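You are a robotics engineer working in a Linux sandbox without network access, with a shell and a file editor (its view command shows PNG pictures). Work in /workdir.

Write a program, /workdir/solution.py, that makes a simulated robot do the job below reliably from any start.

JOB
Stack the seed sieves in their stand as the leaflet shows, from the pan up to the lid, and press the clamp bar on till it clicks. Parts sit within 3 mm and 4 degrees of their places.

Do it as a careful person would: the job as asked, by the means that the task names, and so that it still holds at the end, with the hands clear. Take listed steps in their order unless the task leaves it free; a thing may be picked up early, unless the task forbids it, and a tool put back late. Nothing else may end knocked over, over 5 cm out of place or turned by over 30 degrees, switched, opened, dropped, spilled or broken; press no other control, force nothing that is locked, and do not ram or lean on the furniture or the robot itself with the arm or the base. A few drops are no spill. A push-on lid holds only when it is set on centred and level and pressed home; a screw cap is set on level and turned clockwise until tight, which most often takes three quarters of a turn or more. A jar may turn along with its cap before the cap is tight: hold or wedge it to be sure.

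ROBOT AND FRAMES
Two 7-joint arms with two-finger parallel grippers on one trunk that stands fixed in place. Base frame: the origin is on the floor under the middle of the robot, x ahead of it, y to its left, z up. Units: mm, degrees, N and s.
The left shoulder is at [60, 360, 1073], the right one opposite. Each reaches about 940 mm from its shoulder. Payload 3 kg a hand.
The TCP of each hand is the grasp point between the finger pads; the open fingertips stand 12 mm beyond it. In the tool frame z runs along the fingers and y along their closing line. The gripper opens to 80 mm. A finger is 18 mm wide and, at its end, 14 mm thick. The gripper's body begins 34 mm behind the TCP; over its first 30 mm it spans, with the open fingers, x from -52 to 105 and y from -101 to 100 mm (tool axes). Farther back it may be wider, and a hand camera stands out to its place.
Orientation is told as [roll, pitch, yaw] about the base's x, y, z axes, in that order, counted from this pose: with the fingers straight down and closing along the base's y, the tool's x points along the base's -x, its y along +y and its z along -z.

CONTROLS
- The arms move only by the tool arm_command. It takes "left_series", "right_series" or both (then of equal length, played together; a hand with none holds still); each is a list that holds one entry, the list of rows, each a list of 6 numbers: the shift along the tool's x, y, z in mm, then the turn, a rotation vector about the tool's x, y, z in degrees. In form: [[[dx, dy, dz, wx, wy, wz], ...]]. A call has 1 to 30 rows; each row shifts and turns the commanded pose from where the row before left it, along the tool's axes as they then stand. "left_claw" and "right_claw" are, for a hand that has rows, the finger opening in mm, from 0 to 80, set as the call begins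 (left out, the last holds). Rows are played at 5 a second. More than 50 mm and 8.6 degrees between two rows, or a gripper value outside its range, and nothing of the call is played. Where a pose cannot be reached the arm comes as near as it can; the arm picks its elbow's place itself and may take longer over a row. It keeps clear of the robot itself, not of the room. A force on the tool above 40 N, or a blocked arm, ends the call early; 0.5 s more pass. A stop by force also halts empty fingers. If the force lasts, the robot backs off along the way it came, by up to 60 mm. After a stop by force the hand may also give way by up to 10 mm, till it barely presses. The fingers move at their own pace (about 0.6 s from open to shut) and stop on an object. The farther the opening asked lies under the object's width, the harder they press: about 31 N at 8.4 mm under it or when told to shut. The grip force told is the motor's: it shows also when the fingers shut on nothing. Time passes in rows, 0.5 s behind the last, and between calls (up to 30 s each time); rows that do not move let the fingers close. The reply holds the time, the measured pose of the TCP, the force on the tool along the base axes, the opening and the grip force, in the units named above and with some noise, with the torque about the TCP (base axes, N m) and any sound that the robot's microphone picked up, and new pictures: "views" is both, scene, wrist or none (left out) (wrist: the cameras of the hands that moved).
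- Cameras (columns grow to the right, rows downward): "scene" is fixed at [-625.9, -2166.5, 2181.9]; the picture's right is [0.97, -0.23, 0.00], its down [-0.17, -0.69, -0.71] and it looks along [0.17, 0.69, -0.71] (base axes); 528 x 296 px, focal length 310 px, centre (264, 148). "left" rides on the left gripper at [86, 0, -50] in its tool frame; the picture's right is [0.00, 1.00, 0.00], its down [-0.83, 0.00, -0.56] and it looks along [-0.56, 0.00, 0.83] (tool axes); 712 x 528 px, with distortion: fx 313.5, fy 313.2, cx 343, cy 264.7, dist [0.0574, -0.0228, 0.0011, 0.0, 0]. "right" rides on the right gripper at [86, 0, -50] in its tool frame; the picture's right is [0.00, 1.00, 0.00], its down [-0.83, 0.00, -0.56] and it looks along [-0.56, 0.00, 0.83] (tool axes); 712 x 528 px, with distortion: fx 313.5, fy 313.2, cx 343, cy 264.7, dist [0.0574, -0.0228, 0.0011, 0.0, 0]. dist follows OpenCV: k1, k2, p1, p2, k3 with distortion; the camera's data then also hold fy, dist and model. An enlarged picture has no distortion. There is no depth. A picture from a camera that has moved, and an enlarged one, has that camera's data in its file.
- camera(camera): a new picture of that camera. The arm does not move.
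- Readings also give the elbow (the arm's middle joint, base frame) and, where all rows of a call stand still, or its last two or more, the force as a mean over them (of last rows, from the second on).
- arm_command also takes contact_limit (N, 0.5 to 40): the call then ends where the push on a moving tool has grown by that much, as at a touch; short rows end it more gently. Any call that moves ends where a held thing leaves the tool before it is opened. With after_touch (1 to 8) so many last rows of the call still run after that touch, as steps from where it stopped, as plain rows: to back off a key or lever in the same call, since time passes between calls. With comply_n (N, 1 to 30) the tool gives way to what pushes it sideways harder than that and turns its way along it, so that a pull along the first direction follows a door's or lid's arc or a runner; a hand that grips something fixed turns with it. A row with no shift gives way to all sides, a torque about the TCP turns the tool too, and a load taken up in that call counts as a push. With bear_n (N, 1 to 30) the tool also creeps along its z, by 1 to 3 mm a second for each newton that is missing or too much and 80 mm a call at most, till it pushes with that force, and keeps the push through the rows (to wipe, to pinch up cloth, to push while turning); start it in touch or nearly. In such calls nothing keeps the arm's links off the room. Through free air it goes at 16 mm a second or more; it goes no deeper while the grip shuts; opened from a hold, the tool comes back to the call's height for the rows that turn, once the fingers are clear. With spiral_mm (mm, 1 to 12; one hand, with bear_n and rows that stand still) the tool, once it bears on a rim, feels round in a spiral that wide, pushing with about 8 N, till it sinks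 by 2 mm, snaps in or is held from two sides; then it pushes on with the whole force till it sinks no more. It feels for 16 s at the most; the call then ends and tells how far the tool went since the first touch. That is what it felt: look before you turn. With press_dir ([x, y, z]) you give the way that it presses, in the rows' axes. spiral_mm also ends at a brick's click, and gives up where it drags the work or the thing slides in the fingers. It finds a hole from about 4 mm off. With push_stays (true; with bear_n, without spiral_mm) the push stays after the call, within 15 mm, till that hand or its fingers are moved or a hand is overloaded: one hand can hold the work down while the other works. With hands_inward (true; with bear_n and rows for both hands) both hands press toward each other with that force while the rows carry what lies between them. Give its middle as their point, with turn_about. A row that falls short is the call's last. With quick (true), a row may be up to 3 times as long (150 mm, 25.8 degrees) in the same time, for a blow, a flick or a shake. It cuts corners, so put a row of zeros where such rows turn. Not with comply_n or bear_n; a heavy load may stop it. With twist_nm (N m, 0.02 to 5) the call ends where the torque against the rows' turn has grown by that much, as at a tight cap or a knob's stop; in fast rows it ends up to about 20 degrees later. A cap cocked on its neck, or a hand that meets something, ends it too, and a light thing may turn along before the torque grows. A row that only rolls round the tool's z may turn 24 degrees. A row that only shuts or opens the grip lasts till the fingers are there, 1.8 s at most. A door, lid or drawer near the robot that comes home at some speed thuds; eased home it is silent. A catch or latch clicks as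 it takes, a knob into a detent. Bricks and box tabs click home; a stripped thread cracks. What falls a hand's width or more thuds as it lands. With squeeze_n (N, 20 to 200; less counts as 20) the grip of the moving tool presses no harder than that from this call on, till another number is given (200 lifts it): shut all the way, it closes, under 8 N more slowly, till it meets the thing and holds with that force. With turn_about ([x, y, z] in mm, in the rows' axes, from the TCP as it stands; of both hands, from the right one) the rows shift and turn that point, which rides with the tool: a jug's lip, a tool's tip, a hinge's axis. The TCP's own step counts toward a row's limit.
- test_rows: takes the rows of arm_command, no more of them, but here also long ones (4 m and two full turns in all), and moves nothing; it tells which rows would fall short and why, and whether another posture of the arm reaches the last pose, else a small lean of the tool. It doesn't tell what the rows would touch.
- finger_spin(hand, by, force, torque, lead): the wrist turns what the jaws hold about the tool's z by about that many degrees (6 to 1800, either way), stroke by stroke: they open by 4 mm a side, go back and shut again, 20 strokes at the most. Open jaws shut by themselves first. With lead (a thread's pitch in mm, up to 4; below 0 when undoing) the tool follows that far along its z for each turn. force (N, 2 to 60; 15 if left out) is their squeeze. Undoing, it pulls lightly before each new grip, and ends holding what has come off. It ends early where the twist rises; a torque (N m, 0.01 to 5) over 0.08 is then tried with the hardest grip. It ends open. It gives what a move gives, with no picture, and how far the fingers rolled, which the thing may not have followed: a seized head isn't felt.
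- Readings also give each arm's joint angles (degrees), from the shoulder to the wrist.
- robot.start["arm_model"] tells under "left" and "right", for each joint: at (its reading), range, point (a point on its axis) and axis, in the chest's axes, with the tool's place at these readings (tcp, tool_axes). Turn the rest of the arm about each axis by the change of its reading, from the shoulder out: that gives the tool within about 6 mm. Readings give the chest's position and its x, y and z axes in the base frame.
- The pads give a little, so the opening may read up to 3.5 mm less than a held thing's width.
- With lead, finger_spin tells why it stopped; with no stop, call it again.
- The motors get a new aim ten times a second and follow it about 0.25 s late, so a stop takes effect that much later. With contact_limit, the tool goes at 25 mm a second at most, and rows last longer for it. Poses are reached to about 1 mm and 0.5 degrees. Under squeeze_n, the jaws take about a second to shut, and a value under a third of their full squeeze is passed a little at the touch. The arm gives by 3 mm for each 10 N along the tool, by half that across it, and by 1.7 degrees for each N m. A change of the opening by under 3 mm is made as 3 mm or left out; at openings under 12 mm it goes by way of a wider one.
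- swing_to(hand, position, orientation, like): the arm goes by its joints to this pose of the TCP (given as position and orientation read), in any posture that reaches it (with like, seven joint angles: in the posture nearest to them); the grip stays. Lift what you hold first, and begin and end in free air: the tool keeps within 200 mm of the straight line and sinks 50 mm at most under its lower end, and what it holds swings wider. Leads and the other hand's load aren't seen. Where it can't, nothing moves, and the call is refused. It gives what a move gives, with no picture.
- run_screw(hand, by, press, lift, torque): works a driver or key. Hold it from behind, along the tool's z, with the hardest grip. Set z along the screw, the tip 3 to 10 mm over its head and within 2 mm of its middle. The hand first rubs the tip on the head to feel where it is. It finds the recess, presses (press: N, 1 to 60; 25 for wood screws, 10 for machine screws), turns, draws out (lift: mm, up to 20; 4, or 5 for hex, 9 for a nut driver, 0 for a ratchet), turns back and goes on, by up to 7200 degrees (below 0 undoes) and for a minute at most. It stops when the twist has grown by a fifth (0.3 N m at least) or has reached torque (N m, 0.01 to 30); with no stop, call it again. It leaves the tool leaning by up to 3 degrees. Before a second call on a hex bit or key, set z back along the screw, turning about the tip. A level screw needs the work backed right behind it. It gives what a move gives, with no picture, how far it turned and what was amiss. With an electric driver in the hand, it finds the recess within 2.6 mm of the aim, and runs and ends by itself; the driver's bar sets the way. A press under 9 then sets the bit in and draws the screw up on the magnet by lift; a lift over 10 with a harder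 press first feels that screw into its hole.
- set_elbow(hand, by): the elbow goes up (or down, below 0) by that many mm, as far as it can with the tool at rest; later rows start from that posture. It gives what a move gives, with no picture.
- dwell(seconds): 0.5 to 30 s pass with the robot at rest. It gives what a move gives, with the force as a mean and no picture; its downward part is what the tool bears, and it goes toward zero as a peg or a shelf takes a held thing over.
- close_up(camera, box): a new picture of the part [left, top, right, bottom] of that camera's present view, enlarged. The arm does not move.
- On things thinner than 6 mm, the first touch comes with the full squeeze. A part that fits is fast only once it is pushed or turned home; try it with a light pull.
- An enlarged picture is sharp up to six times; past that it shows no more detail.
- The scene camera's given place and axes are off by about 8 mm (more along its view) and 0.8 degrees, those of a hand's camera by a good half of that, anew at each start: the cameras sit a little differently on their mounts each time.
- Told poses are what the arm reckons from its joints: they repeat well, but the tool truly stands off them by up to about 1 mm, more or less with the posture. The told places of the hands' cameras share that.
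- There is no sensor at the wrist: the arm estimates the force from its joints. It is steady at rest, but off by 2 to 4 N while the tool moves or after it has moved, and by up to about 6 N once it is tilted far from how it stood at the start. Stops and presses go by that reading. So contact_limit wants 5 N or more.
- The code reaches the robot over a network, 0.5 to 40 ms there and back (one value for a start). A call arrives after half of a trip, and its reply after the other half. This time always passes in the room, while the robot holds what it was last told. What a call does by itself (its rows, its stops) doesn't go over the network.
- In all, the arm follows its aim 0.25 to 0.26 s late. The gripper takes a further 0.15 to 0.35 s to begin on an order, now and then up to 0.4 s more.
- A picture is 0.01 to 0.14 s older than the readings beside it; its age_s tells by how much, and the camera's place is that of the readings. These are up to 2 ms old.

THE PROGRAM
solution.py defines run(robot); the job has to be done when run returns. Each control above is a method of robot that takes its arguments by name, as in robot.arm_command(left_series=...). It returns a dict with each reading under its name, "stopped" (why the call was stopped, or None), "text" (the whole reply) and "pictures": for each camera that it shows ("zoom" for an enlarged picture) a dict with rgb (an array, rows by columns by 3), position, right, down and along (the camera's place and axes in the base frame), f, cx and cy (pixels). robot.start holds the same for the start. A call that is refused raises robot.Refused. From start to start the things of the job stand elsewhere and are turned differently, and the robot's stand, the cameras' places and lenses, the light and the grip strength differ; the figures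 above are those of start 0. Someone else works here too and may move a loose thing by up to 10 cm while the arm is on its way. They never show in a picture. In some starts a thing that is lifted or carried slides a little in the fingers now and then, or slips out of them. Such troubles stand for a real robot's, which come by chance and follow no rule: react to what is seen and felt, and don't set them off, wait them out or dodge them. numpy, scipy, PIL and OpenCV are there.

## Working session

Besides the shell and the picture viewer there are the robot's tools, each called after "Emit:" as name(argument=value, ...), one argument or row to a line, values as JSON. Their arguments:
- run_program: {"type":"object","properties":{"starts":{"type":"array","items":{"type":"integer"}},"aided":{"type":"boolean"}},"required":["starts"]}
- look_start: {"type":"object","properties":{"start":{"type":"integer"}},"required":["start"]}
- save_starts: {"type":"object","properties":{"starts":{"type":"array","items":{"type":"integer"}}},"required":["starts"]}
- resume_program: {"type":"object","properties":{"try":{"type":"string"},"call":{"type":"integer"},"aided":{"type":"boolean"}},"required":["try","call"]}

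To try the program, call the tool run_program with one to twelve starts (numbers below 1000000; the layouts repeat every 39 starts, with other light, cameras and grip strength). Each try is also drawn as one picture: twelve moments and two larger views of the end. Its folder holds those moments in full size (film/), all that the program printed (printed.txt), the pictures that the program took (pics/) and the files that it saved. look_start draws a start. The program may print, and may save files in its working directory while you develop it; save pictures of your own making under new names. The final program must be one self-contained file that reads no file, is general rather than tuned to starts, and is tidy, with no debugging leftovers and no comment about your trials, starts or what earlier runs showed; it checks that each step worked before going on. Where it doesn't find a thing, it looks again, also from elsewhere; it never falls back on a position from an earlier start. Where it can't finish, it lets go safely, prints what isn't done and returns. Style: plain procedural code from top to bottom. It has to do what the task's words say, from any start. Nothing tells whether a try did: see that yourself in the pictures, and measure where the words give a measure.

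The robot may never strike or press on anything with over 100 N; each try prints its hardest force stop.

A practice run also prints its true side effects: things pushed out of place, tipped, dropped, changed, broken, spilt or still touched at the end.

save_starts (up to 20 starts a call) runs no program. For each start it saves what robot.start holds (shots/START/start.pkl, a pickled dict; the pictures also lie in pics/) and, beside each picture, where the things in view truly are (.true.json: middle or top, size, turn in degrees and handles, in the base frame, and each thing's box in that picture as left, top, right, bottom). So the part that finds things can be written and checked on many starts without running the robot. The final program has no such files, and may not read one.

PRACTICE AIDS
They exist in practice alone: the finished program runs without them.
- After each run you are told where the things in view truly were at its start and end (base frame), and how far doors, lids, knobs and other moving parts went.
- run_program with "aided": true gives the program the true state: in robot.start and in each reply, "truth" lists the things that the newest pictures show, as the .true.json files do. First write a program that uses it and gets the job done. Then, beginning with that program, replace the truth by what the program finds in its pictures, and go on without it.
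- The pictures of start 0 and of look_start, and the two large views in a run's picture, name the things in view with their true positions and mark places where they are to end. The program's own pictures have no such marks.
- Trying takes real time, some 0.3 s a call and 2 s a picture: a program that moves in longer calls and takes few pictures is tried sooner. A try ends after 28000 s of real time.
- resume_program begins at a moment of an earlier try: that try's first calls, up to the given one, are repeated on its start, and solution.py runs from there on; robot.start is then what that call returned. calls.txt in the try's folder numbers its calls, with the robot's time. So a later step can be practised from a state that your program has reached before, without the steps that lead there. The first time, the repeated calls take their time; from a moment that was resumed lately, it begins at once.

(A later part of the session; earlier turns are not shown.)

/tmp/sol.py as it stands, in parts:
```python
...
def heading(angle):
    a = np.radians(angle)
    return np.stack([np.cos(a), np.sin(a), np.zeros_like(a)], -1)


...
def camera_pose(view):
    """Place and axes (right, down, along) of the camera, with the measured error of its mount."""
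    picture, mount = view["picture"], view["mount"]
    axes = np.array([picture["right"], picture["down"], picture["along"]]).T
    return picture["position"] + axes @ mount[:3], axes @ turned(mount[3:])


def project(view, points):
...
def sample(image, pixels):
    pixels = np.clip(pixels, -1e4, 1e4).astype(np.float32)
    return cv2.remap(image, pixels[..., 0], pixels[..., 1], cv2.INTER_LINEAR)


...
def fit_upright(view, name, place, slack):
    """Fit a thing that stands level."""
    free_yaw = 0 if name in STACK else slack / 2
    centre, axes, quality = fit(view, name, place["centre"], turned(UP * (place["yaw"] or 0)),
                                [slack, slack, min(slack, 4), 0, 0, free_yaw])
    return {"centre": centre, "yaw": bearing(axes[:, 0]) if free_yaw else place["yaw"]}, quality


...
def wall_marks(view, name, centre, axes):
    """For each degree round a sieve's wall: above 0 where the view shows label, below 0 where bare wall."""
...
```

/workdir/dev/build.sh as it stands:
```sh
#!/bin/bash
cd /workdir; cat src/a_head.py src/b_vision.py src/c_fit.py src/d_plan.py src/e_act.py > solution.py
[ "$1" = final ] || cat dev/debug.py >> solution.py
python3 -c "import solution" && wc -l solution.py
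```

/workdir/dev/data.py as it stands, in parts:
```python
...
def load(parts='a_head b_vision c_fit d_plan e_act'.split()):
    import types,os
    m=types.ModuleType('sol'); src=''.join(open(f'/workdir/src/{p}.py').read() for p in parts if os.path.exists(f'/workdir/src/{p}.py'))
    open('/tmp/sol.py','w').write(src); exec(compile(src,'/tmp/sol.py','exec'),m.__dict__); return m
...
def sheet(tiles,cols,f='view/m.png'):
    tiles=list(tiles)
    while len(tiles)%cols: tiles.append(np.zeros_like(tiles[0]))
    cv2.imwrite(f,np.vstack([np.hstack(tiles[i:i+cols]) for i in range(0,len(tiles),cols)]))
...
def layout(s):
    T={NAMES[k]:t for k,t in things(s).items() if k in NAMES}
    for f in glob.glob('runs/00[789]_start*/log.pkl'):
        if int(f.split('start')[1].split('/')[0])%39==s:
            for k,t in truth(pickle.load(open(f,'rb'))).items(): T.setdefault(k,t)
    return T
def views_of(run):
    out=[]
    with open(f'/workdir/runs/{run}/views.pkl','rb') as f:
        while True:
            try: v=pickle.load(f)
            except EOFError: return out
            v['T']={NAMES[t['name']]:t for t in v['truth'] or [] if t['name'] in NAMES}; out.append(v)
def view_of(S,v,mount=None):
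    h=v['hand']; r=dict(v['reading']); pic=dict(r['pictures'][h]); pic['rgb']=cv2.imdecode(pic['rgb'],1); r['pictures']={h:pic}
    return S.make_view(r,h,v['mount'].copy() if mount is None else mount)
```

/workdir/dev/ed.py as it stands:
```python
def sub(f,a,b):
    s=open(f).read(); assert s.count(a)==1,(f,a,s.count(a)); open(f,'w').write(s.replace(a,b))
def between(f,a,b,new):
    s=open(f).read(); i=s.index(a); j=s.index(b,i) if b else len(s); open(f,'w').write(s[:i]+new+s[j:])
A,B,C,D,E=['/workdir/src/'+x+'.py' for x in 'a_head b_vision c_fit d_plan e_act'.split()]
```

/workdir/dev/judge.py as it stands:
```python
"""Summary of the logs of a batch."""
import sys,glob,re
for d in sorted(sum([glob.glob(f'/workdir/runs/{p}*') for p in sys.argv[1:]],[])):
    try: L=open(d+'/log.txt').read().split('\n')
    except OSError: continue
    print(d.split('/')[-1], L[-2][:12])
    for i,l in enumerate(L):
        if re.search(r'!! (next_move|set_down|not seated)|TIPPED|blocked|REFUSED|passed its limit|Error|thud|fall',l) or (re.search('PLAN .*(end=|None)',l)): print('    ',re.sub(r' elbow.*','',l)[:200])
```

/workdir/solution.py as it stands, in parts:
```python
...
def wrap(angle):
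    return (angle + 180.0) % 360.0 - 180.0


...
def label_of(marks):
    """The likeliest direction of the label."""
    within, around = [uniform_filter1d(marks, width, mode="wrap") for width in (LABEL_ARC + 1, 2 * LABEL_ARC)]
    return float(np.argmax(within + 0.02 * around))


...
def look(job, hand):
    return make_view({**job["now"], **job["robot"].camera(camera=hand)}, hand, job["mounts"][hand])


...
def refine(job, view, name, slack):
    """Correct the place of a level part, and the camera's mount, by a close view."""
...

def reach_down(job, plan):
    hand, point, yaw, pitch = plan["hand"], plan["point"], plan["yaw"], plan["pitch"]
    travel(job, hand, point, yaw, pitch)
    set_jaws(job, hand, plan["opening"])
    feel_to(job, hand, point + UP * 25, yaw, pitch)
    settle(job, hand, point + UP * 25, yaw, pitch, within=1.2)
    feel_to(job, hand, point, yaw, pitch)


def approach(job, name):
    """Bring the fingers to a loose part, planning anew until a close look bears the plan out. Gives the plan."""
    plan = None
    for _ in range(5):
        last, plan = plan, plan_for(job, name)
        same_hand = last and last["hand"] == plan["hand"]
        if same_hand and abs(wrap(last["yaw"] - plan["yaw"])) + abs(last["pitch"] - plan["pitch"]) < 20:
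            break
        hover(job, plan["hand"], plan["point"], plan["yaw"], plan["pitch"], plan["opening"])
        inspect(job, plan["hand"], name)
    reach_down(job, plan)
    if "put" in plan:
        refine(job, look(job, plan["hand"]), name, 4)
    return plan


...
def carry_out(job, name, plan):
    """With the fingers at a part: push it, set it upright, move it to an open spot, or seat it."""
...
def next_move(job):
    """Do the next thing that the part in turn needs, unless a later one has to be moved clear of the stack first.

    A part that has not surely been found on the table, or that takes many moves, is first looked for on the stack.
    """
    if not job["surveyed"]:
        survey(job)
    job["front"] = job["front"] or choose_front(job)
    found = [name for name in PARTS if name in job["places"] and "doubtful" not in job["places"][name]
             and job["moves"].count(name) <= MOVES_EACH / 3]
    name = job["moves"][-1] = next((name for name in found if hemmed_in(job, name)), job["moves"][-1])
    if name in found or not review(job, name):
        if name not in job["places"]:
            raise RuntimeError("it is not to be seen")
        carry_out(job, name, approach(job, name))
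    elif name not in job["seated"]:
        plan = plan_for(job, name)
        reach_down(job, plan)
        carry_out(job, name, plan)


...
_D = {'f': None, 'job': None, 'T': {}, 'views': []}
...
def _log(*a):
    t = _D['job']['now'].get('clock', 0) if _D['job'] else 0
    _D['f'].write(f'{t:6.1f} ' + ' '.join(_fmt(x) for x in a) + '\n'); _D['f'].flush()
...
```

```bash
cd /workdir && cat > dev/t_lab2.py <<'EOF'
import sys; sys.path.insert(0,'dev')
from data import *
import os
S=load()
def raw(view,name,centre):
    out=S.heading(np.arange(360.0)); wall=centre+S.RADIUS*out[:,None]+np.array([15.0,17.0,19.5,25.5])[:,None]*S.UP
    ray=S.camera_pose(view)[0]-wall[:,1]
    return S.wall_marks(view,name,centre,np.eye(3)), np.sum(ray*out,1)/np.linalg.norm(ray,axis=1)
runs=sorted(r for r in os.listdir('runs') if r[:3] in('031','032','033') and os.path.exists(f'runs/{r}/views.pkl'))
D=[]
for run in runs[int(sys.argv[1])::2]:
    V=views_of(run); T=layout(int(run.split('start')[1])%39)
    first=[v for v in V[:12] if 'survey' in v['by']]; nxt=V[len(first)]
    views=[view_of(S,v,nxt['mount'] if v['hand']==nxt['hand'] else next((u['mount'] for u in V[len(first):] if u['hand']==v['hand']),nxt['mount']*0)) for v in first]
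    for n in S.SIEVES:
        c=nxt['places'][n]['centre']
        seq=[[raw(w,n,c) for w in views]]
        for k,v in enumerate(V[:-1]):
            if v['by'][0] in('inspect','approach') and n in v['places'] and np.linalg.norm(v['places'][n]['centre']-c)<5 and np.linalg.norm(np.array(v['reading'][v['hand']+'_position'][:2])-c[:2])<20 and n not in v['seated']:
                w=view_of(S,v); f,q=S.fit_upright(w,n,v['places'][n],4)
                if q>.5: seq.append([raw(w,n,f['centre'])])
        D.append((run,n,T[n]['yaw'],seq))
pickle.dump(D,open(f'/tmp/lab{sys.argv[1]}.pkl','wb'))
EOF
(python3 dev/t_lab2.py 0 & python3 dev/t_lab2.py 1; wait)
cat > dev/t_lab3.py <<'EOF'
import pickle,numpy as np
from scipy.ndimage import uniform_filter1d as U, gaussian_filter1d as G
D=pickle.load(open('/tmp/lab0.pkl','rb'))+pickle.load(open('/tmp/lab1.pkl','rb'))
w=lambda a:(a+180)%360-180
ramp=lambda v,a,b:np.clip((v-a)/(b-a),0,1)
old=lambda m:np.argmax(U(m,53,mode='wrap')+.02*U(m,104,mode='wrap'))
def post(T,s):
    def f(m):
        x=U(m,53,mode='wrap'); return np.argmax(G(np.exp((x-x.max())/T),s,mode='wrap'))
    return f
for nm,f,g in [('old',old,None),('old g',old,(.12,.3)),('post.001',post(.001,25),None),('post.001g',post(.001,25),(.12,.3)),('post.0003g',post(.0003,25),(.12,.3)),('post.0003g2',post(.0003,25),(.2,.35)),('post.002g',post(.002,25),(.12,.3))]:
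    E=[[],[],[]]
    for run,n,yaw,seq in D:
        m=0
        for k,s in enumerate(seq[:3]):
            m=m/4+sum(a*(ramp(c,*g) if g else 1) for a,c in s); E[k].append(w(f(m)-yaw-90))
    print(nm,*[f"| n{len(e)} med {np.median(e):.0f} >5:{(np.abs(e)>5).sum()} >15:{(np.abs(e)>15).sum()} >40:{(np.abs(e)>40).sum()}" for e in map(np.array,E)])
EOF
python3 dev/t_lab3.py
```

```text
Traceback (most recent call last):
  File "/workdir/dev/t_lab2.py", line 22, in <module>
    D.append((run,n,T[n]['yaw'],seq))
                    ~^^^
KeyError: 'green'
Traceback (most recent call last):
  File "/workdir/dev/t_lab2.py", line 22, in <module>
    D.append((run,n,T[n]['yaw'],seq))
                    ~^^^
KeyError: 'green'
Traceback (most recent call last):
  File "/workdir/dev/t_lab3.py", line 3, in <module>
    D=pickle.load(open('/tmp/lab0.pkl','rb'))+pickle.load(open('/tmp/lab1.pkl','rb'))
                  ~~~~^^^^^^^^^^^^^^^^^^^^^^
FileNotFoundError: [Errno 2] No such file or directory: '/tmp/lab0.pkl'
```

```bash
cd /workdir && sed -i "s/D.append((run,n,T\[n\]\['yaw'\],seq))/if n in T: D.append((run,n,T[n]['yaw'],seq))/" dev/t_lab2.py && (python3 dev/t_lab2.py 0 & python3 dev/t_lab2.py 1; wait); python3 dev/t_lab3.py
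```

```text
old | n173 med -178 >5:173 >15:173 >40:173 | n171 med -180 >5:171 >15:171 >40:171 | n16 med -180 >5:16 >15:16 >40:16
old g | n173 med -178 >5:173 >15:173 >40:173 | n171 med -180 >5:171 >15:171 >40:171 | n16 med -180 >5:16 >15:16 >40:16
post.001 | n173 med -177 >5:173 >15:173 >40:173 | n171 med -180 >5:171 >15:171 >40:171 | n16 med -180 >5:16 >15:16 >40:16
post.001g | n173 med -178 >5:173 >15:173 >40:173 | n171 med -180 >5:171 >15:171 >40:171 | n16 med -180 >5:16 >15:16 >40:16
post.0003g | n173 med -178 >5:173 >15:173 >40:173 | n171 med -180 >5:171 >15:171 >40:171 | n16 med -180 >5:16 >15:16 >40:16
post.0003g2 | n173 med -177 >5:173 >15:173 >40:173 | n171 med -180 >5:171 >15:171 >40:171 | n16 med -180 >5:16 >15:16 >40:16
post.002g | n173 med -176 >5:173 >15:173 >40:173 | n171 med -180 >5:171 >15:171 >40:171 | n16 med -180 >5:16 >15:16 >40:16
```

```bash
cd /workdir && sed -i 's/f(m)-yaw-90/f(m)-yaw+90/' dev/t_lab3.py && python3 dev/t_lab3.py
```

```text
old | n173 med 0 >5:23 >15:18 >40:2 | n171 med 0 >5:3 >15:3 >40:1 | n16 med 0 >5:1 >15:1 >40:0
old g | n173 med 0 >5:25 >15:20 >40:2 | n171 med 0 >5:8 >15:7 >40:1 | n16 med 0 >5:1 >15:1 >40:0
post.001 | n173 med 0 >5:34 >15:25 >40:5 | n171 med 0 >5:5 >15:4 >40:1 | n16 med 0 >5:1 >15:1 >40:0
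post.001g | n173 med 0 >5:37 >15:25 >40:5 | n171 med 0 >5:11 >15:7 >40:1 | n16 med 0 >5:1 >15:1 >40:0
post.0003g | n173 med 0 >5:29 >15:24 >40:5 | n171 med 0 >5:8 >15:5 >40:1 | n16 med 0 >5:1 >15:1 >40:0
post.0003g2 | n173 med 0 >5:31 >15:24 >40:6 | n171 med 0 >5:15 >15:9 >40:2 | n16 med 0 >5:1 >15:1 >40:0
post.002g | n173 med 0 >5:42 >15:31 >40:6 | n171 med 0 >5:12 >15:9 >40:1 | n16 med 0 >5:2 >15:1 >40:0
```

```bash
cd /workdir && rm -rf /tmp/src_v8 && cp -r src /tmp/src_v8 && PYTHONPATH=dev python3 - <<'EOF'
from ed import *
sub(E,'''    """Bring the fingers to a loose part, planning anew until a close look bears the plan out. Gives the plan."""
''','''    """Bring the fingers to a loose part, planning anew until a close look bears the plan out.

    Gives the plan, or None if the last look shows that the label is not where the plan has it.
    """
''')
sub(E,'''    reach_down(job, plan)
    if "put" in plan:
        refine(job, look(job, plan["hand"]), name, 4)
    return plan
''','''    reach_down(job, plan)
    planned = job["places"][name]
    if "put" in plan:
        refine(job, look(job, plan["hand"]), name, 4)
    if "label" in planned and abs(wrap(job["places"][name]["label"] - planned["label"])) > 10:
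        return None
    return plan
''')
sub(E,'''        carry_out(job, name, approach(job, name))
''','''        plan = approach(job, name)
        if plan:
            carry_out(job, name, plan)
''')
EOF
dev/build.sh; python3 -c "import ast;ast.parse(open('solution.py').read())"
```

```text
1457 solution.py
```

Emit:
run_program(
  starts=[301,309,310,311,329],
)

```text
start 301: the program ran to its end; ended at 619 s after 275 calls; force stops 0; side effects: none; picture: runs/034_start301/film.png
truly, at the start (base frame, mm): sieve stand middle [532.0, -33.0, 832.0], turned 167.0 degrees; seed pan middle [395.0, 85.0, 753.0], turned 177.0 degrees; blue sieve middle [809.0, 80.0, 753.0], turned 64.0 degrees; green sieve middle [566.0, 101.0, 753.0], turned 29.0 degrees; yellow sieve middle [735.0, -128.0, 753.0], turned -157.0 degrees; orange sieve middle [693.0, -35.0, 753.0], turned 179.0 degrees; red sieve middle [665.0, 100.0, 753.0], turned -174.0 degrees; sieve lid middle [338.0, -76.0, 753.0], turned 174.0 degrees; clamp bar middle [476.0, -160.0, 746.0], turned 5.0 degrees; leaflet middle [569.0, -326.0, 873.0], turned 180.0 degrees
truly, at the end (base frame, mm): sieve stand middle [532.0, -33.0, 832.0], turned 167.0 degrees; seed pan middle [532.0, -33.0, 767.0], turned 177.0 degrees; blue sieve middle [532.0, -33.0, 788.0], turned -14.0 degrees; green sieve middle [532.0, -32.0, 809.0], turned -14.0 degrees; yellow sieve middle [532.0, -32.0, 830.0], turned -13.0 degrees; orange sieve middle [532.0, -32.0, 851.0], turned -14.0 degrees; red sieve middle [532.0, -32.0, 872.0], turned -13.0 degrees; sieve lid middle [531.0, -32.0, 893.0], turned 174.0 degrees; clamp bar middle [532.0, -33.0, 913.0], turned -13.0 degrees
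The sieves are stacked and the bar has clicked home.

start 309: the program ran to its end; ended at 515 s after 244 calls; force stops 0; side effects: none; picture: runs/034_start309/film.png
truly, at the start (base frame, mm): sieve stand middle [646.0, -14.0, 832.0], turned -164.0 degrees; seed pan middle [570.0, -192.0, 753.0], turned -92.0 degrees; blue sieve middle [806.0, 56.0, 753.0], turned -65.0 degrees; green sieve middle [436.0, -58.0, 753.0], turned -119.0 degrees; yellow sieve middle [705.0, 134.0, 753.0], turned -146.0 degrees; orange sieve middle [767.0, 260.0, 753.0], turned -66.0 degrees; red sieve middle [642.0, 210.0, 753.0], turned -52.0 degrees; sieve lid middle [552.0, 88.0, 753.0], turned -172.0 degrees; clamp bar middle [673.0, -200.0, 746.0], turned 39.0 degrees; leaflet middle [920.0, -163.0, 873.0], turned -130.0 degrees
truly, at the end (base frame, mm): sieve stand middle [646.0, -14.0, 832.0], turned -164.0 degrees; seed pan middle [647.0, -14.0, 767.0], turned -89.0 degrees; blue sieve middle [647.0, -14.0, 788.0], turned -164.0 degrees; green sieve middle [647.0, -14.0, 809.0], turned -163.0 degrees; yellow sieve middle [647.0, -14.0, 830.0], turned -163.0 degrees; orange sieve middle [647.0, -15.0, 851.0], turned -164.0 degrees; red sieve middle [647.0, -15.0, 872.0], turned -164.0 degrees; sieve lid middle [647.0, -14.0, 893.0], turned -171.0 degrees; clamp bar middle [646.0, -14.0, 913.0], turned 16.0 degrees
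The sieves are stacked and the bar has clicked home.

start 310: the program ran to its end; ended at 616 s after 259 calls; force stops 0; side effects: none; picture: runs/034_start310/film.png
truly, at the start (base frame, mm): sieve stand middle [527.0, -21.0, 832.0], turned -13.0 degrees; seed pan middle [333.0, -127.0, 753.0], turned -179.0 degrees; blue sieve middle [740.0, -217.0, 753.0], turned -85.0 degrees; green sieve middle [357.0, -250.0, 753.0], turned -174.0 degrees; yellow sieve middle [704.0, -129.0, 753.0], turned -121.0 degrees; orange sieve middle [726.0, -32.0, 753.0], turned -11.0 degrees; red sieve middle [857.0, 16.0, 753.0], turned 56.0 degrees; sieve lid middle [325.0, 13.0, 753.0], turned 22.0 degrees; clamp bar middle [479.0, -189.0, 746.0], turned 26.0 degrees; leaflet middle [486.0, -434.0, 873.0], turned -170.0 degrees
truly, at the end (base frame, mm): sieve stand middle [527.0, -21.0, 832.0], turned -13.0 degrees; seed pan middle [528.0, -21.0, 767.0], turned -179.0 degrees; blue sieve middle [528.0, -21.0, 788.0], turned -13.0 degrees; green sieve middle [527.0, -21.0, 809.0], turned -13.0 degrees; yellow sieve middle [527.0, -20.0, 830.0], turned -14.0 degrees; orange sieve middle [528.0, -21.0, 851.0], turned -12.0 degrees; red sieve middle [528.0, -21.0, 872.0], turned -12.0 degrees; sieve lid middle [528.0, -21.0, 893.0], turned 22.0 degrees; clamp bar middle [527.0, -21.0, 913.0], turned -13.0 degrees
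green: it is not where it was
The sieves are stacked and the bar has clicked home.

start 311: the program ran to its end; ended at 580 s after 238 calls; force stops 0; side effects: none; picture: runs/034_start311/film.png
truly, at the start (base frame, mm): sieve stand middle [749.0, -90.0, 832.0], turned -100.0 degrees; seed pan middle [625.0, -253.0, 753.0], turned 97.0 degrees; blue sieve middle [676.0, 88.0, 753.0], turned -133.0 degrees; green sieve middle [636.0, -353.0, 753.0], turned 136.0 degrees; yellow sieve middle [749.0, 226.0, 753.0], turned 51.0 degrees; orange sieve middle [871.0, -32.0, 753.0], turned -70.0 degrees; red sieve middle [588.0, -78.0, 753.0], turned 3.0 degrees; sieve lid middle [896.0, -234.0, 753.0], turned -101.0 degrees; clamp bar middle [762.0, -312.0, 746.0], turned -57.0 degrees
truly, at the end (base frame, mm): sieve stand middle [750.0, -90.0, 832.0], turned -100.0 degrees; seed pan middle [750.0, -89.0, 767.0], turned 102.0 degrees; blue sieve middle [751.0, -90.0, 788.0], turned -100.0 degrees; green sieve middle [750.0, -90.0, 809.0], turned -100.0 degrees; yellow sieve middle [750.0, -90.0, 830.0], turned -100.0 degrees; orange sieve middle [751.0, -90.0, 851.0], turned -100.0 degrees; red sieve middle [750.0, -90.0, 872.0], turned -100.0 degrees; sieve lid middle [751.0, -89.0, 893.0], turned -99.0 degrees; clamp bar middle [750.0, -90.0, 913.0], turned -100.0 degrees
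The sieves are stacked and the bar has clicked home.

start 329: the program ran to its end; ended at 644 s after 268 calls; force stops 1, the hardest at 40 N; side effects: none; picture: runs/034_start329/film.png
truly, at the start (base frame, mm): sieve stand middle [513.0, -17.0, 832.0], turned -173.0 degrees; seed pan middle [349.0, 41.0, 753.0], turned 78.0 degrees; blue sieve middle [596.0, 121.0, 753.0], turned -141.0 degrees; green sieve middle [313.0, 140.0, 753.0], turned 34.0 degrees; yellow sieve middle [859.0, 16.0, 753.0], turned 25.0 degrees; orange sieve middle [657.0, 22.0, 753.0], turned -16.0 degrees; red sieve middle [725.0, -84.0, 753.0], turned 113.0 degrees; sieve lid middle [464.0, 156.0, 753.0], turned -151.0 degrees; clamp bar middle [303.0, -119.0, 746.0], turned 130.0 degrees; leaflet middle [611.0, -286.0, 873.0], turned 176.0 degrees
truly, at the end (base frame, mm): sieve stand middle [513.0, -16.0, 832.0], turned -173.0 degrees; seed pan middle [514.0, -17.0, 767.0], turned 73.0 degrees; blue sieve middle [514.0, -17.0, 788.0], turned -173.0 degrees; green sieve middle [513.0, -17.0, 809.0], turned -172.0 degrees; yellow sieve middle [513.0, -17.0, 830.0], turned -172.0 degrees; orange sieve middle [513.0, -17.0, 851.0], turned -174.0 degrees; red sieve middle [513.0, -16.0, 872.0], turned -174.0 degrees; sieve lid middle [513.0, -17.0, 893.0], turned -152.0 degrees; clamp bar middle [513.0, -16.0, 913.0], turned -173.0 degrees
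orange: it is not where it was
The sieves are stacked and the bar has clicked home.
```

```bash
cd /workdir && sed -n 40,52p runs/033_start301/calls.txt | cut -c1-160; ls view | head -50; ls start0/pics
```

```text
40 113.0 s arm_command
41 114.1 s arm_command
42 120.8 s arm_command
43 120.8 s camera
44 126.6 s arm_command
45 128.1 s arm_command
46 128.1 s camera
47 131.0 s arm_command
48 136.4 s swing_to
49 137.3 s arm_command
50 137.3 s camera
51 140.3 s swing_to
52 140.3 s camera
a.png
layouts0.png
layouts1.png
m.png
m1.png
m2.png
m3.png
000_left.json
000_left.png
000_right.json
000_right.png
000_scene.json
000_scene.png
```

Emit:
resume_program(
  try="033_start301",
  call=48,
)

```text
start 301: the program ran to its end; ended at 734 s after 257 calls; force stops 0; side effects: none; picture: runs/035_start301/film.png
truly, at the start (base frame, mm): sieve stand middle [532.0, -33.0, 832.0], turned 167.0 degrees; seed pan middle [395.0, 85.0, 753.0], turned 177.0 degrees; blue sieve middle [809.0, 80.0, 753.0], turned 64.0 degrees; green sieve middle [566.0, 101.0, 753.0], turned 29.0 degrees; yellow sieve middle [735.0, -128.0, 753.0], turned -157.0 degrees; orange sieve middle [693.0, -35.0, 753.0], turned 179.0 degrees; red sieve middle [665.0, 100.0, 753.0], turned -174.0 degrees; sieve lid middle [338.0, -76.0, 753.0], turned 174.0 degrees; clamp bar middle [476.0, -160.0, 746.0], turned 5.0 degrees; leaflet middle [569.0, -326.0, 873.0], turned 180.0 degrees
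truly, at the end (base frame, mm): sieve stand middle [532.0, -33.0, 832.0], turned 167.0 degrees; seed pan middle [532.0, -32.0, 767.0], turned 177.0 degrees; blue sieve middle [532.0, -32.0, 788.0], turned -12.0 degrees; green sieve middle [532.0, -32.0, 809.0], turned -14.0 degrees; yellow sieve middle [532.0, -32.0, 830.0], turned -13.0 degrees; orange sieve middle [531.0, -32.0, 851.0], turned -13.0 degrees; red sieve middle [532.0, -32.0, 872.0], turned -13.0 degrees; sieve lid middle [531.0, -32.0, 893.0], turned 174.0 degrees; clamp bar middle [532.0, -33.0, 913.0], turned -13.0 degrees
The sieves are stacked and the bar has clicked home.
```

```bash
cd /workdir && grep -n -E "PLAN (blue|pan)|refine blue|!!|survey|SEATED|blue \{" runs/035_start301/log.txt | cut -c1-190 | head -30; python3 dev/judge.py 034 035
```

```text
34: 204.1 survey 73.62 {left=[1.6 -2.8 6.3 0.3 0.2 -0.1] right=[-2.0 -1.5 5.4 0.2 -0.2 0.3]}
37: 204.1     blue {centre=[826.4 159.9 740.0] yaw=None label=332.00} 
54: 248.2 SEATED pan {centre=[531.1 -31.5 753.0] yaw=None}
55: 248.2 PLAN blue {merit=10.74 hand=left yaw=569.00 pitch=0.00 point=[826.4 159.9 764.0] put=493.60 opening=72.00} 0.12
67: 267.3 refine blue {centre=[826.3 159.8 740.0] yaw=None label=333.00} [1.7 -2.1 6.0 0.4 0.1 -0.1]
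68: 267.3 PLAN blue {merit=11.91 hand=left yaw=570.00 pitch=0.00 point=[826.3 159.8 764.0] put=493.60 opening=72.00} 0.10
75: 272.1 refine blue {centre=[827.1 160.0 740.0] yaw=None label=333.00} [1.6 -2.5 6.4 0.3 0.1 -0.1]
111: 295.0 SEATED blue {centre=[530.5 -32.3 774.7] yaw=None label=258.00}
167: 340.3 SEATED green {centre=[530.6 -32.5 795.5] yaw=None label=257.00}
224: 388.0 SEATED yellow {centre=[531.5 -32.0 816.4] yaw=None label=257.00}
312: 483.2 SEATED orange {centre=[530.6 -31.7 837.6] yaw=None label=257.00}
369: 522.9 SEATED red {centre=[531.4 -32.4 858.3] yaw=None label=257.00}
420: 560.0 SEATED lid {centre=[530.4 -32.0 879.7] yaw=None}
454: 619.7 survey 13.53 {left=[1.5 -2.5 6.7 0.3 0.2 -0.1] right=[-2.9 -1.0 5.5 0.2 -0.2 0.3]}
034_start301  619.3 END
      454.0 PLAN bar {hand=left yaw=274.59 pitch=0.00 point=[483.8 -187.1 755.5] end=[480.7 -149.2 755.5] opening=0.00} 3.69
      475.7 PLAN bar {hand=left yaw=274.54 pitch=0.00 point=[484.4 -187.0 755.5] end=[481.4 -149.1 755.5] opening=0.00} 3.39
034_start309  514.9 END
      365.9 PLAN bar {hand=right yaw=39.26 pitch=0.00 point=[601.9 -257.2 755.5] end=[615.9 -245.8 755.5] opening=0.00} 2.09
      385.1 PLAN bar {hand=right yaw=39.36 pitch=0.00 point=[602.2 -256.8 755.5] end=[616.1 -245.4 755.5] opening=0.00} 2.26
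034_start310  616.3 END
      161.0 TIPPED green [347.3 -255.9 746.6] up [-0.7 3.4 9.4] merit 0.09 raised 0.00 1 
      161.0 !! next_move it is not where it was
034_start311  580.0 END
034_start329  643.8 END
      434.8 TIPPED orange [687.7 118.3 750.7] up [3.7 0.0 9.3] merit 0.08 raised 0.00 1 
      434.8 !! next_move it is not where it was
      633.4       #264 r 28 {contact_limit=32.00} -> [513.7 -16.5 919.3] [0.0 0.2 -173.0] F [-3.2 -0.8 2.6] w 21.40 stopped in row 22 (right hand): the force on the tool passed its limit at 40 N (the readi
035_start301  733.9 END
      560.0 PLAN bar {hand=left yaw=274.54 pitch=0.00 point=[483.7 -187.1 755.5] end=[480.7 -149.2 755.5] opening=0.00} 4.14
      583.2 PLAN bar {hand=left yaw=274.55 pitch=0.00 point=[484.2 -187.0 755.5] end=[481.2 -149.1 755.5] opening=0.00} 4.44
```

View /workdir/runs/034_start301/film.png

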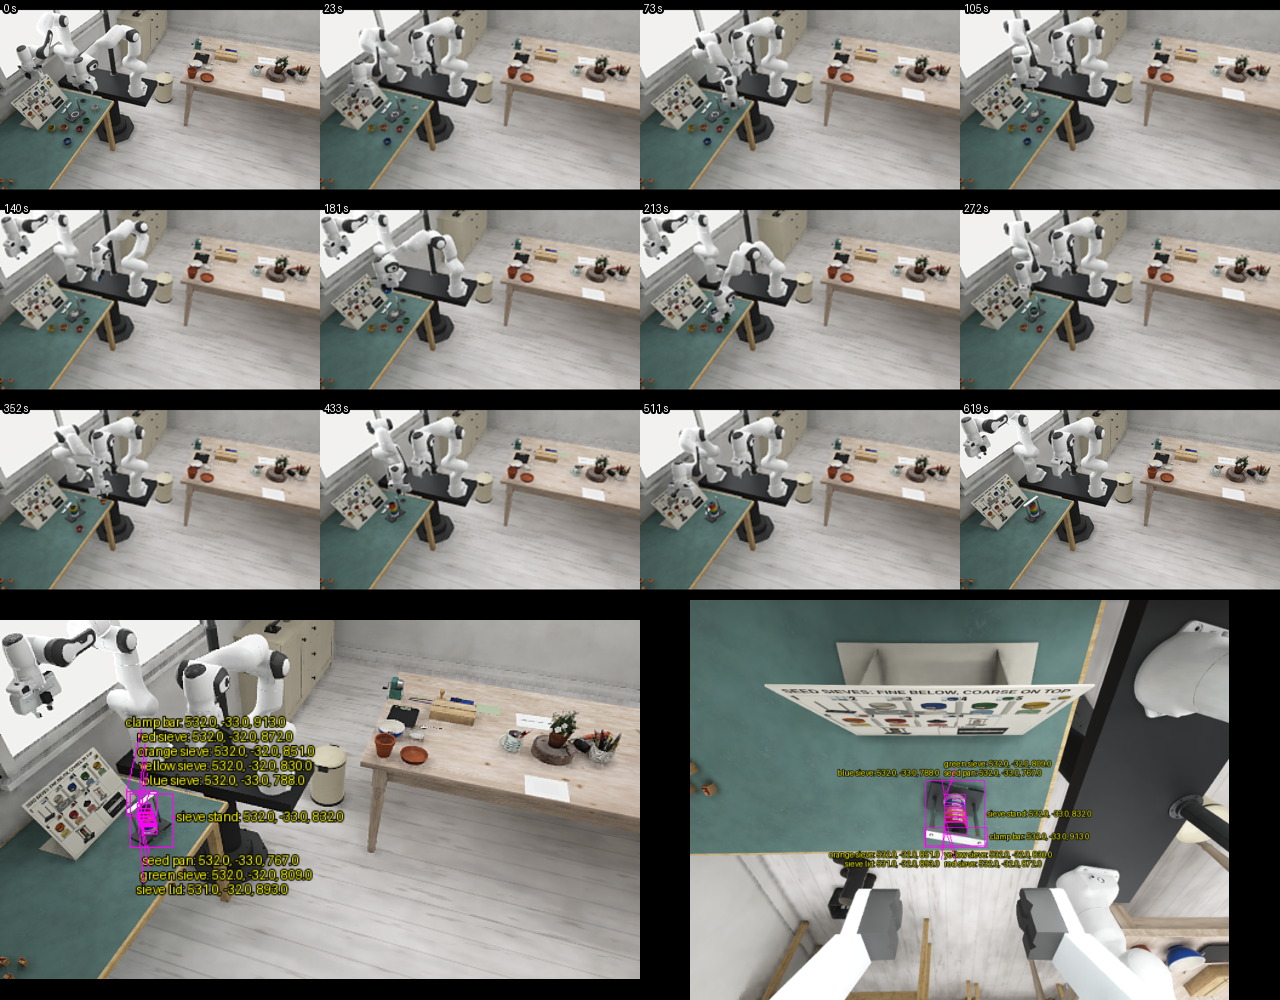

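```bash
cd /workdir && cat > dev/t_leaf.py <<'EOF'
import sys; sys.path.insert(0,'dev')
from data import *
S=load()
best=[]
for run in ['034_start301','034_start309','034_start329','034_start310']:
    V=views_of(run); L=V[-1]['places'].get('leaflet')
    for v in V:
        if not L: continue
        h=v['hand']; pic=v['reading']['pictures'][h]
        view={'picture':pic,'mount':v['mount']}
        for sgn in (1,-1):
            n=S.heading(L['yaw']+90*sgn); c=L['centre']+S.UP*133
            eye=S.camera_pose(view)[0]; d=eye-c
            corners=np.array([c+S.heading(L['yaw'])*x+S.UP*z for x in(-200,200) for z in (-120,120)])
            p=S.project(view,corners)
            if (p>0).all() and (p<[712,528]).all() and d@n>0 and (corners-eye)@np.array(pic['along'])@np.ones(4)>0:
                best.append((cv2.contourArea(cv2.convexHull(p.astype('f'))),run,v['n'],p,pic['rgb']))
best.sort(key=lambda b:-b[0])
for b in best[:4]: print(b[:3])
tiles=[]
for b in best[:2]:
    im=cv2.imdecode(b[4],1)[...,::-1]; p=b[3]
    tiles.append(cv2.resize(im,None,fx=1.4,fy=1.4,interpolation=cv2.INTER_CUBIC))
sheet(tiles,2)
EOF
python3 dev/t_leaf.py; ls pics shots | head -30; ls runs | head -20
```

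```text
pics:

shots:
0
1
10
11
12
13
14
15
16
17
18
19
2
20
21
22
23
24
25
26
27
28
29
3
30
31
32
002_start1
004_start0
005_start0
006_start0
007_start1
008_start15
009_start39
009_start42
009_start47
009_start49
009_start52
009_start60
009_start62
009_start64
009_start71
009_start73
009_start75
009_start77
010_start15
011_start78Traceback (most recent call last):
  File "/workdir/dev/t_leaf.py", line 24, in <module>
    sheet(tiles,2)
    ~~~~~^^^^^^^^^
  File "/workdir/dev/data.py", line 32, in sheet
    cv2.imwrite(f,np.vstack([np.hstack(tiles[i:i+cols]) for i in range(0,len(tiles),cols)]))
                  ~~~~~~~~~^^^^^^^^^^^^^^^^^^^^^^^^^^^^^^^^^^^^^^^^^^^^^^^^^^^^^^^^^^^^^^^^
    return _nx.concatenate(arrs, 0, dtype=dtype, casting=casting)
           ~~~~~~~~~~~~~~~^^^^^^^^^^^^^^^^^^^^^^^^^^^^^^^^^^^^^^^
ValueError: need at least one array to concatenate
```

View /workdir/view/m.png

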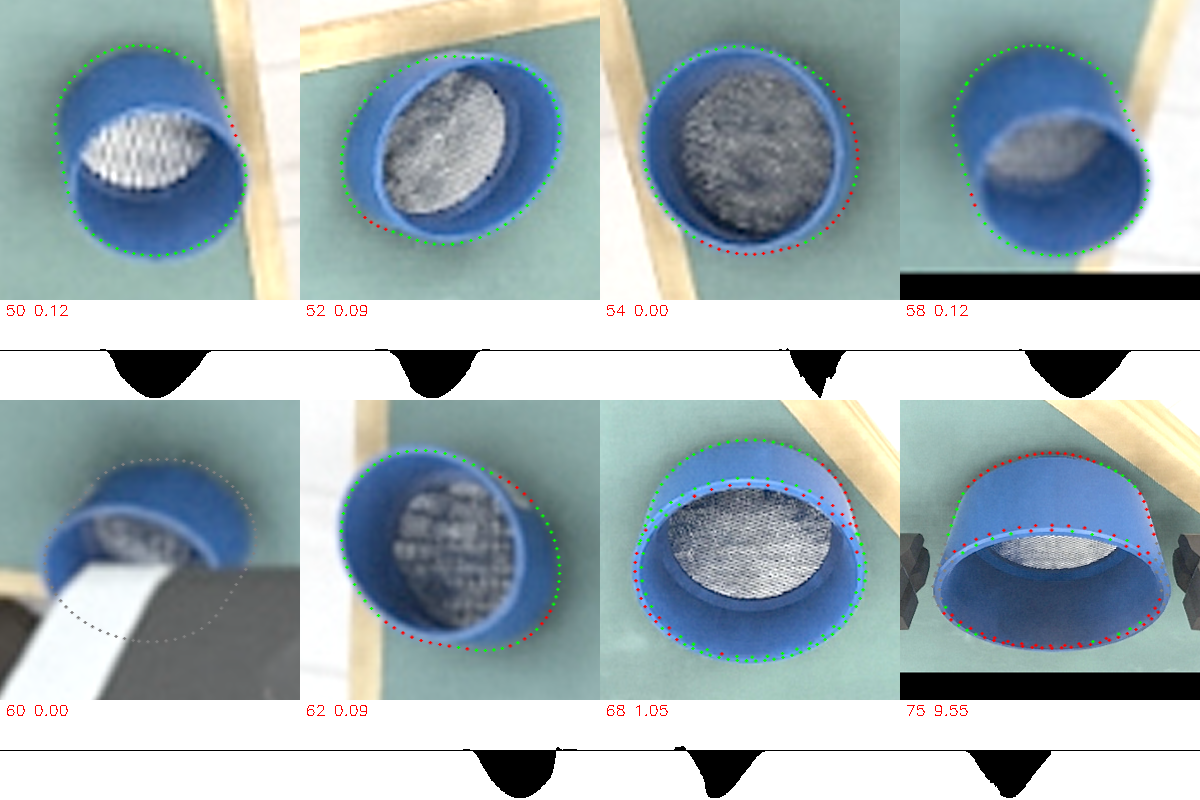

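```bash
cd /workdir && for r in 002_start1 004_start0 005_start0 006_start0; do echo $r; ls runs/$r/pics | grep png | head -20; done
```

```text
002_start1
000_left.png
000_right.png
000_scene.png
004_start0
000_left.png
000_right.png
000_scene.png
003_right.png
004_zoom.png
005_zoom.png
006_zoom.png
007_zoom.png
008_zoom.png
012_right.png
013_zoom.png
014_zoom.png
015_zoom.png
016_zoom.png
017_zoom.png
018_zoom.png
019_zoom.png
005_start0
000_left.png
000_right.png
000_scene.png
006_left.png
007_zoom.png
009_left.png
010_zoom.png
012_left.png
013_zoom.png
016_left.png
017_zoom.png
021_left.png
022_zoom.png
024_left.png
025_zoom.png
029_left.png
030_zoom.png
006_start0
000_left.png
000_right.png
000_scene.png
```

View /workdir/runs/004_start0/pics/004_zoom.png

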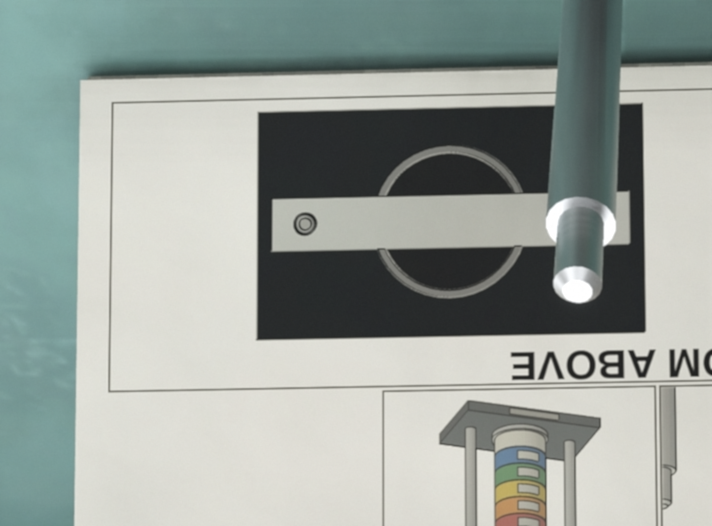

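```bash
cd /workdir && cat > dev/t_plate.py <<'EOF'
import sys; sys.path.insert(0,'dev')
from data import *
S=load()
rows=[]
for run,yaw in [('034_start301',167),('034_start309',-164),('034_start310',-13),('034_start311',-100),('034_start329',-173)]:
    V=views_of(run); st=V[-1]['places']['stand']; row=[]
    for sgn in (-90,90):
        n=S.heading(yaw+sgn); a=S.heading(yaw+sgn+90); c=st['centre']+n*48+S.UP*7; best=None
        for v in V:
            h=v['hand']; pic=v['reading']['pictures'][h]; view={'picture':pic,'mount':v['mount']}
            d=S.camera_pose(view)[0]-c; p=S.project(view,np.array([c+a*40,c-a*40]))
            if (p>0).all() and (p<[712,528]).all() and -d@pic['along']>0:
                q=d@n/(d@d)
                if best is None or q>best[0]: best=(q,view,v['n'])
        x,z=np.meshgrid(np.linspace(-90,90,600),np.linspace(30,-15,150))
        P=c+a*x[...,None]+S.UP*z[...,None]
        im=S.sample(cv2.imdecode(best[1]['picture']['rgb'],1)[...,::-1].copy(),S.project(best[1],P))
        cv2.putText(im,f'{run} side {sgn} #{best[2]} {best[0]*313:.2f}',(5,15),0,.5,(0,0,255)); row.append(im)
    rows+=row
sheet(rows,2)
EOF
python3 dev/t_plate.py
```

```text
(no output)
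```

View /workdir/view/m.png

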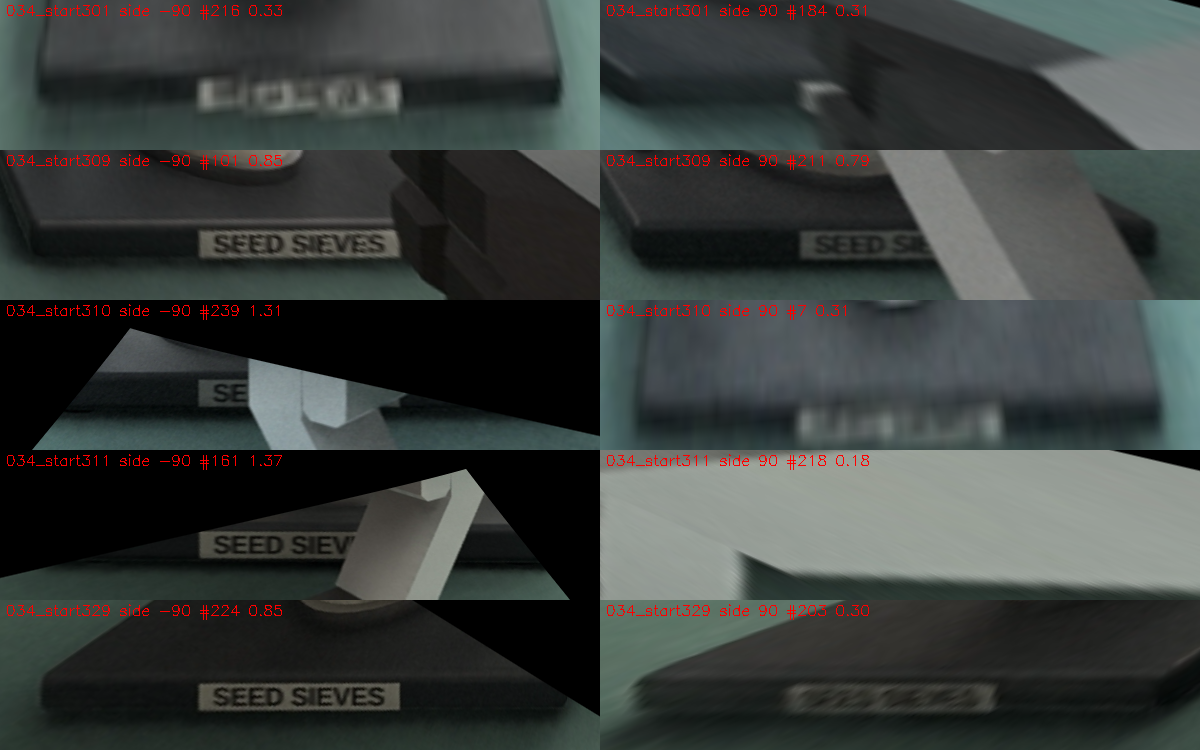

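```bash
cd /workdir && cat > dev/hook_label.py <<'EOF'

_insp, _reach, _done = inspect, reach_down, set()
def inspect(job, hand, name):
    _insp(job, hand, name)
    if name in ('blue', 'yellow', 'red') and name not in _done and 'marks' in job['places'][name]:
        p = job['places'][name]
        true = _D.setdefault('m' + name, p['marks'])
        p['marks'] = np.roll(true, {'blue': 40, 'yellow': -100, 'red': 170}[name]) * 0.01; p['label'] = label_of(p['marks']); _log('FAKE', name, p['label'])
def reach_down(job, plan):
    _done.add(job['moves'][-1]); _reach(job, plan)
EOF
dev/build.sh && cat dev/hook_label.py >> solution.py
```

```text
1457 solution.py
```

Emit:
run_program(
  starts=[301,309],
)

```text
start 301: the program ran to its end; ended at 760 s after 321 calls; force stops 0; side effects: none; picture: runs/036_start301/film.png
truly, at the start (base frame, mm): sieve stand middle [532.0, -33.0, 832.0], turned 167.0 degrees; seed pan middle [395.0, 85.0, 753.0], turned 177.0 degrees; blue sieve middle [809.0, 80.0, 753.0], turned 64.0 degrees; green sieve middle [566.0, 101.0, 753.0], turned 29.0 degrees; yellow sieve middle [735.0, -128.0, 753.0], turned -157.0 degrees; orange sieve middle [693.0, -35.0, 753.0], turned 179.0 degrees; red sieve middle [665.0, 100.0, 753.0], turned -174.0 degrees; sieve lid middle [338.0, -76.0, 753.0], turned 174.0 degrees; clamp bar middle [476.0, -160.0, 746.0], turned 5.0 degrees; leaflet middle [569.0, -326.0, 873.0], turned 180.0 degrees
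truly, at the end (base frame, mm): sieve stand middle [532.0, -33.0, 832.0], turned 167.0 degrees; seed pan middle [532.0, -33.0, 767.0], turned 176.0 degrees; blue sieve middle [532.0, -33.0, 788.0], turned -14.0 degrees; green sieve middle [532.0, -32.0, 809.0], turned -14.0 degrees; yellow sieve middle [532.0, -32.0, 830.0], turned -12.0 degrees; orange sieve middle [532.0, -33.0, 851.0], turned -14.0 degrees; red sieve middle [531.0, -32.0, 872.0], turned -13.0 degrees; sieve lid middle [531.0, -33.0, 893.0], turned 174.0 degrees; clamp bar middle [532.0, -33.0, 913.0], turned -13.0 degrees
The sieves are stacked and the bar has clicked home.

start 309: the program ran to its end; ended at 634 s after 294 calls; force stops 0; side effects: none; picture: runs/036_start309/film.png
truly, at the start (base frame, mm): sieve stand middle [646.0, -14.0, 832.0], turned -164.0 degrees; seed pan middle [570.0, -192.0, 753.0], turned -92.0 degrees; blue sieve middle [806.0, 56.0, 753.0], turned -65.0 degrees; green sieve middle [436.0, -58.0, 753.0], turned -119.0 degrees; yellow sieve middle [705.0, 134.0, 753.0], turned -146.0 degrees; orange sieve middle [767.0, 260.0, 753.0], turned -66.0 degrees; red sieve middle [642.0, 210.0, 753.0], turned -52.0 degrees; sieve lid middle [552.0, 88.0, 753.0], turned -172.0 degrees; clamp bar middle [673.0, -200.0, 746.0], turned 39.0 degrees; leaflet middle [920.0, -163.0, 873.0], turned -130.0 degrees
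truly, at the end (base frame, mm): sieve stand middle [646.0, -14.0, 832.0], turned -164.0 degrees; seed pan middle [647.0, -14.0, 767.0], turned -89.0 degrees; blue sieve middle [647.0, -15.0, 788.0], turned -164.0 degrees; green sieve middle [647.0, -16.0, 809.0], turned -164.0 degrees; yellow sieve middle [647.0, -16.0, 830.0], turned -164.0 degrees; orange sieve middle [647.0, -15.0, 851.0], turned -163.0 degrees; red sieve middle [647.0, -15.0, 872.0], turned -163.0 degrees; sieve lid middle [647.0, -15.0, 893.0], turned -172.0 degrees; clamp bar middle [646.0, -14.0, 913.0], turned 16.0 degrees
The sieves are stacked and the bar has clicked home.
```

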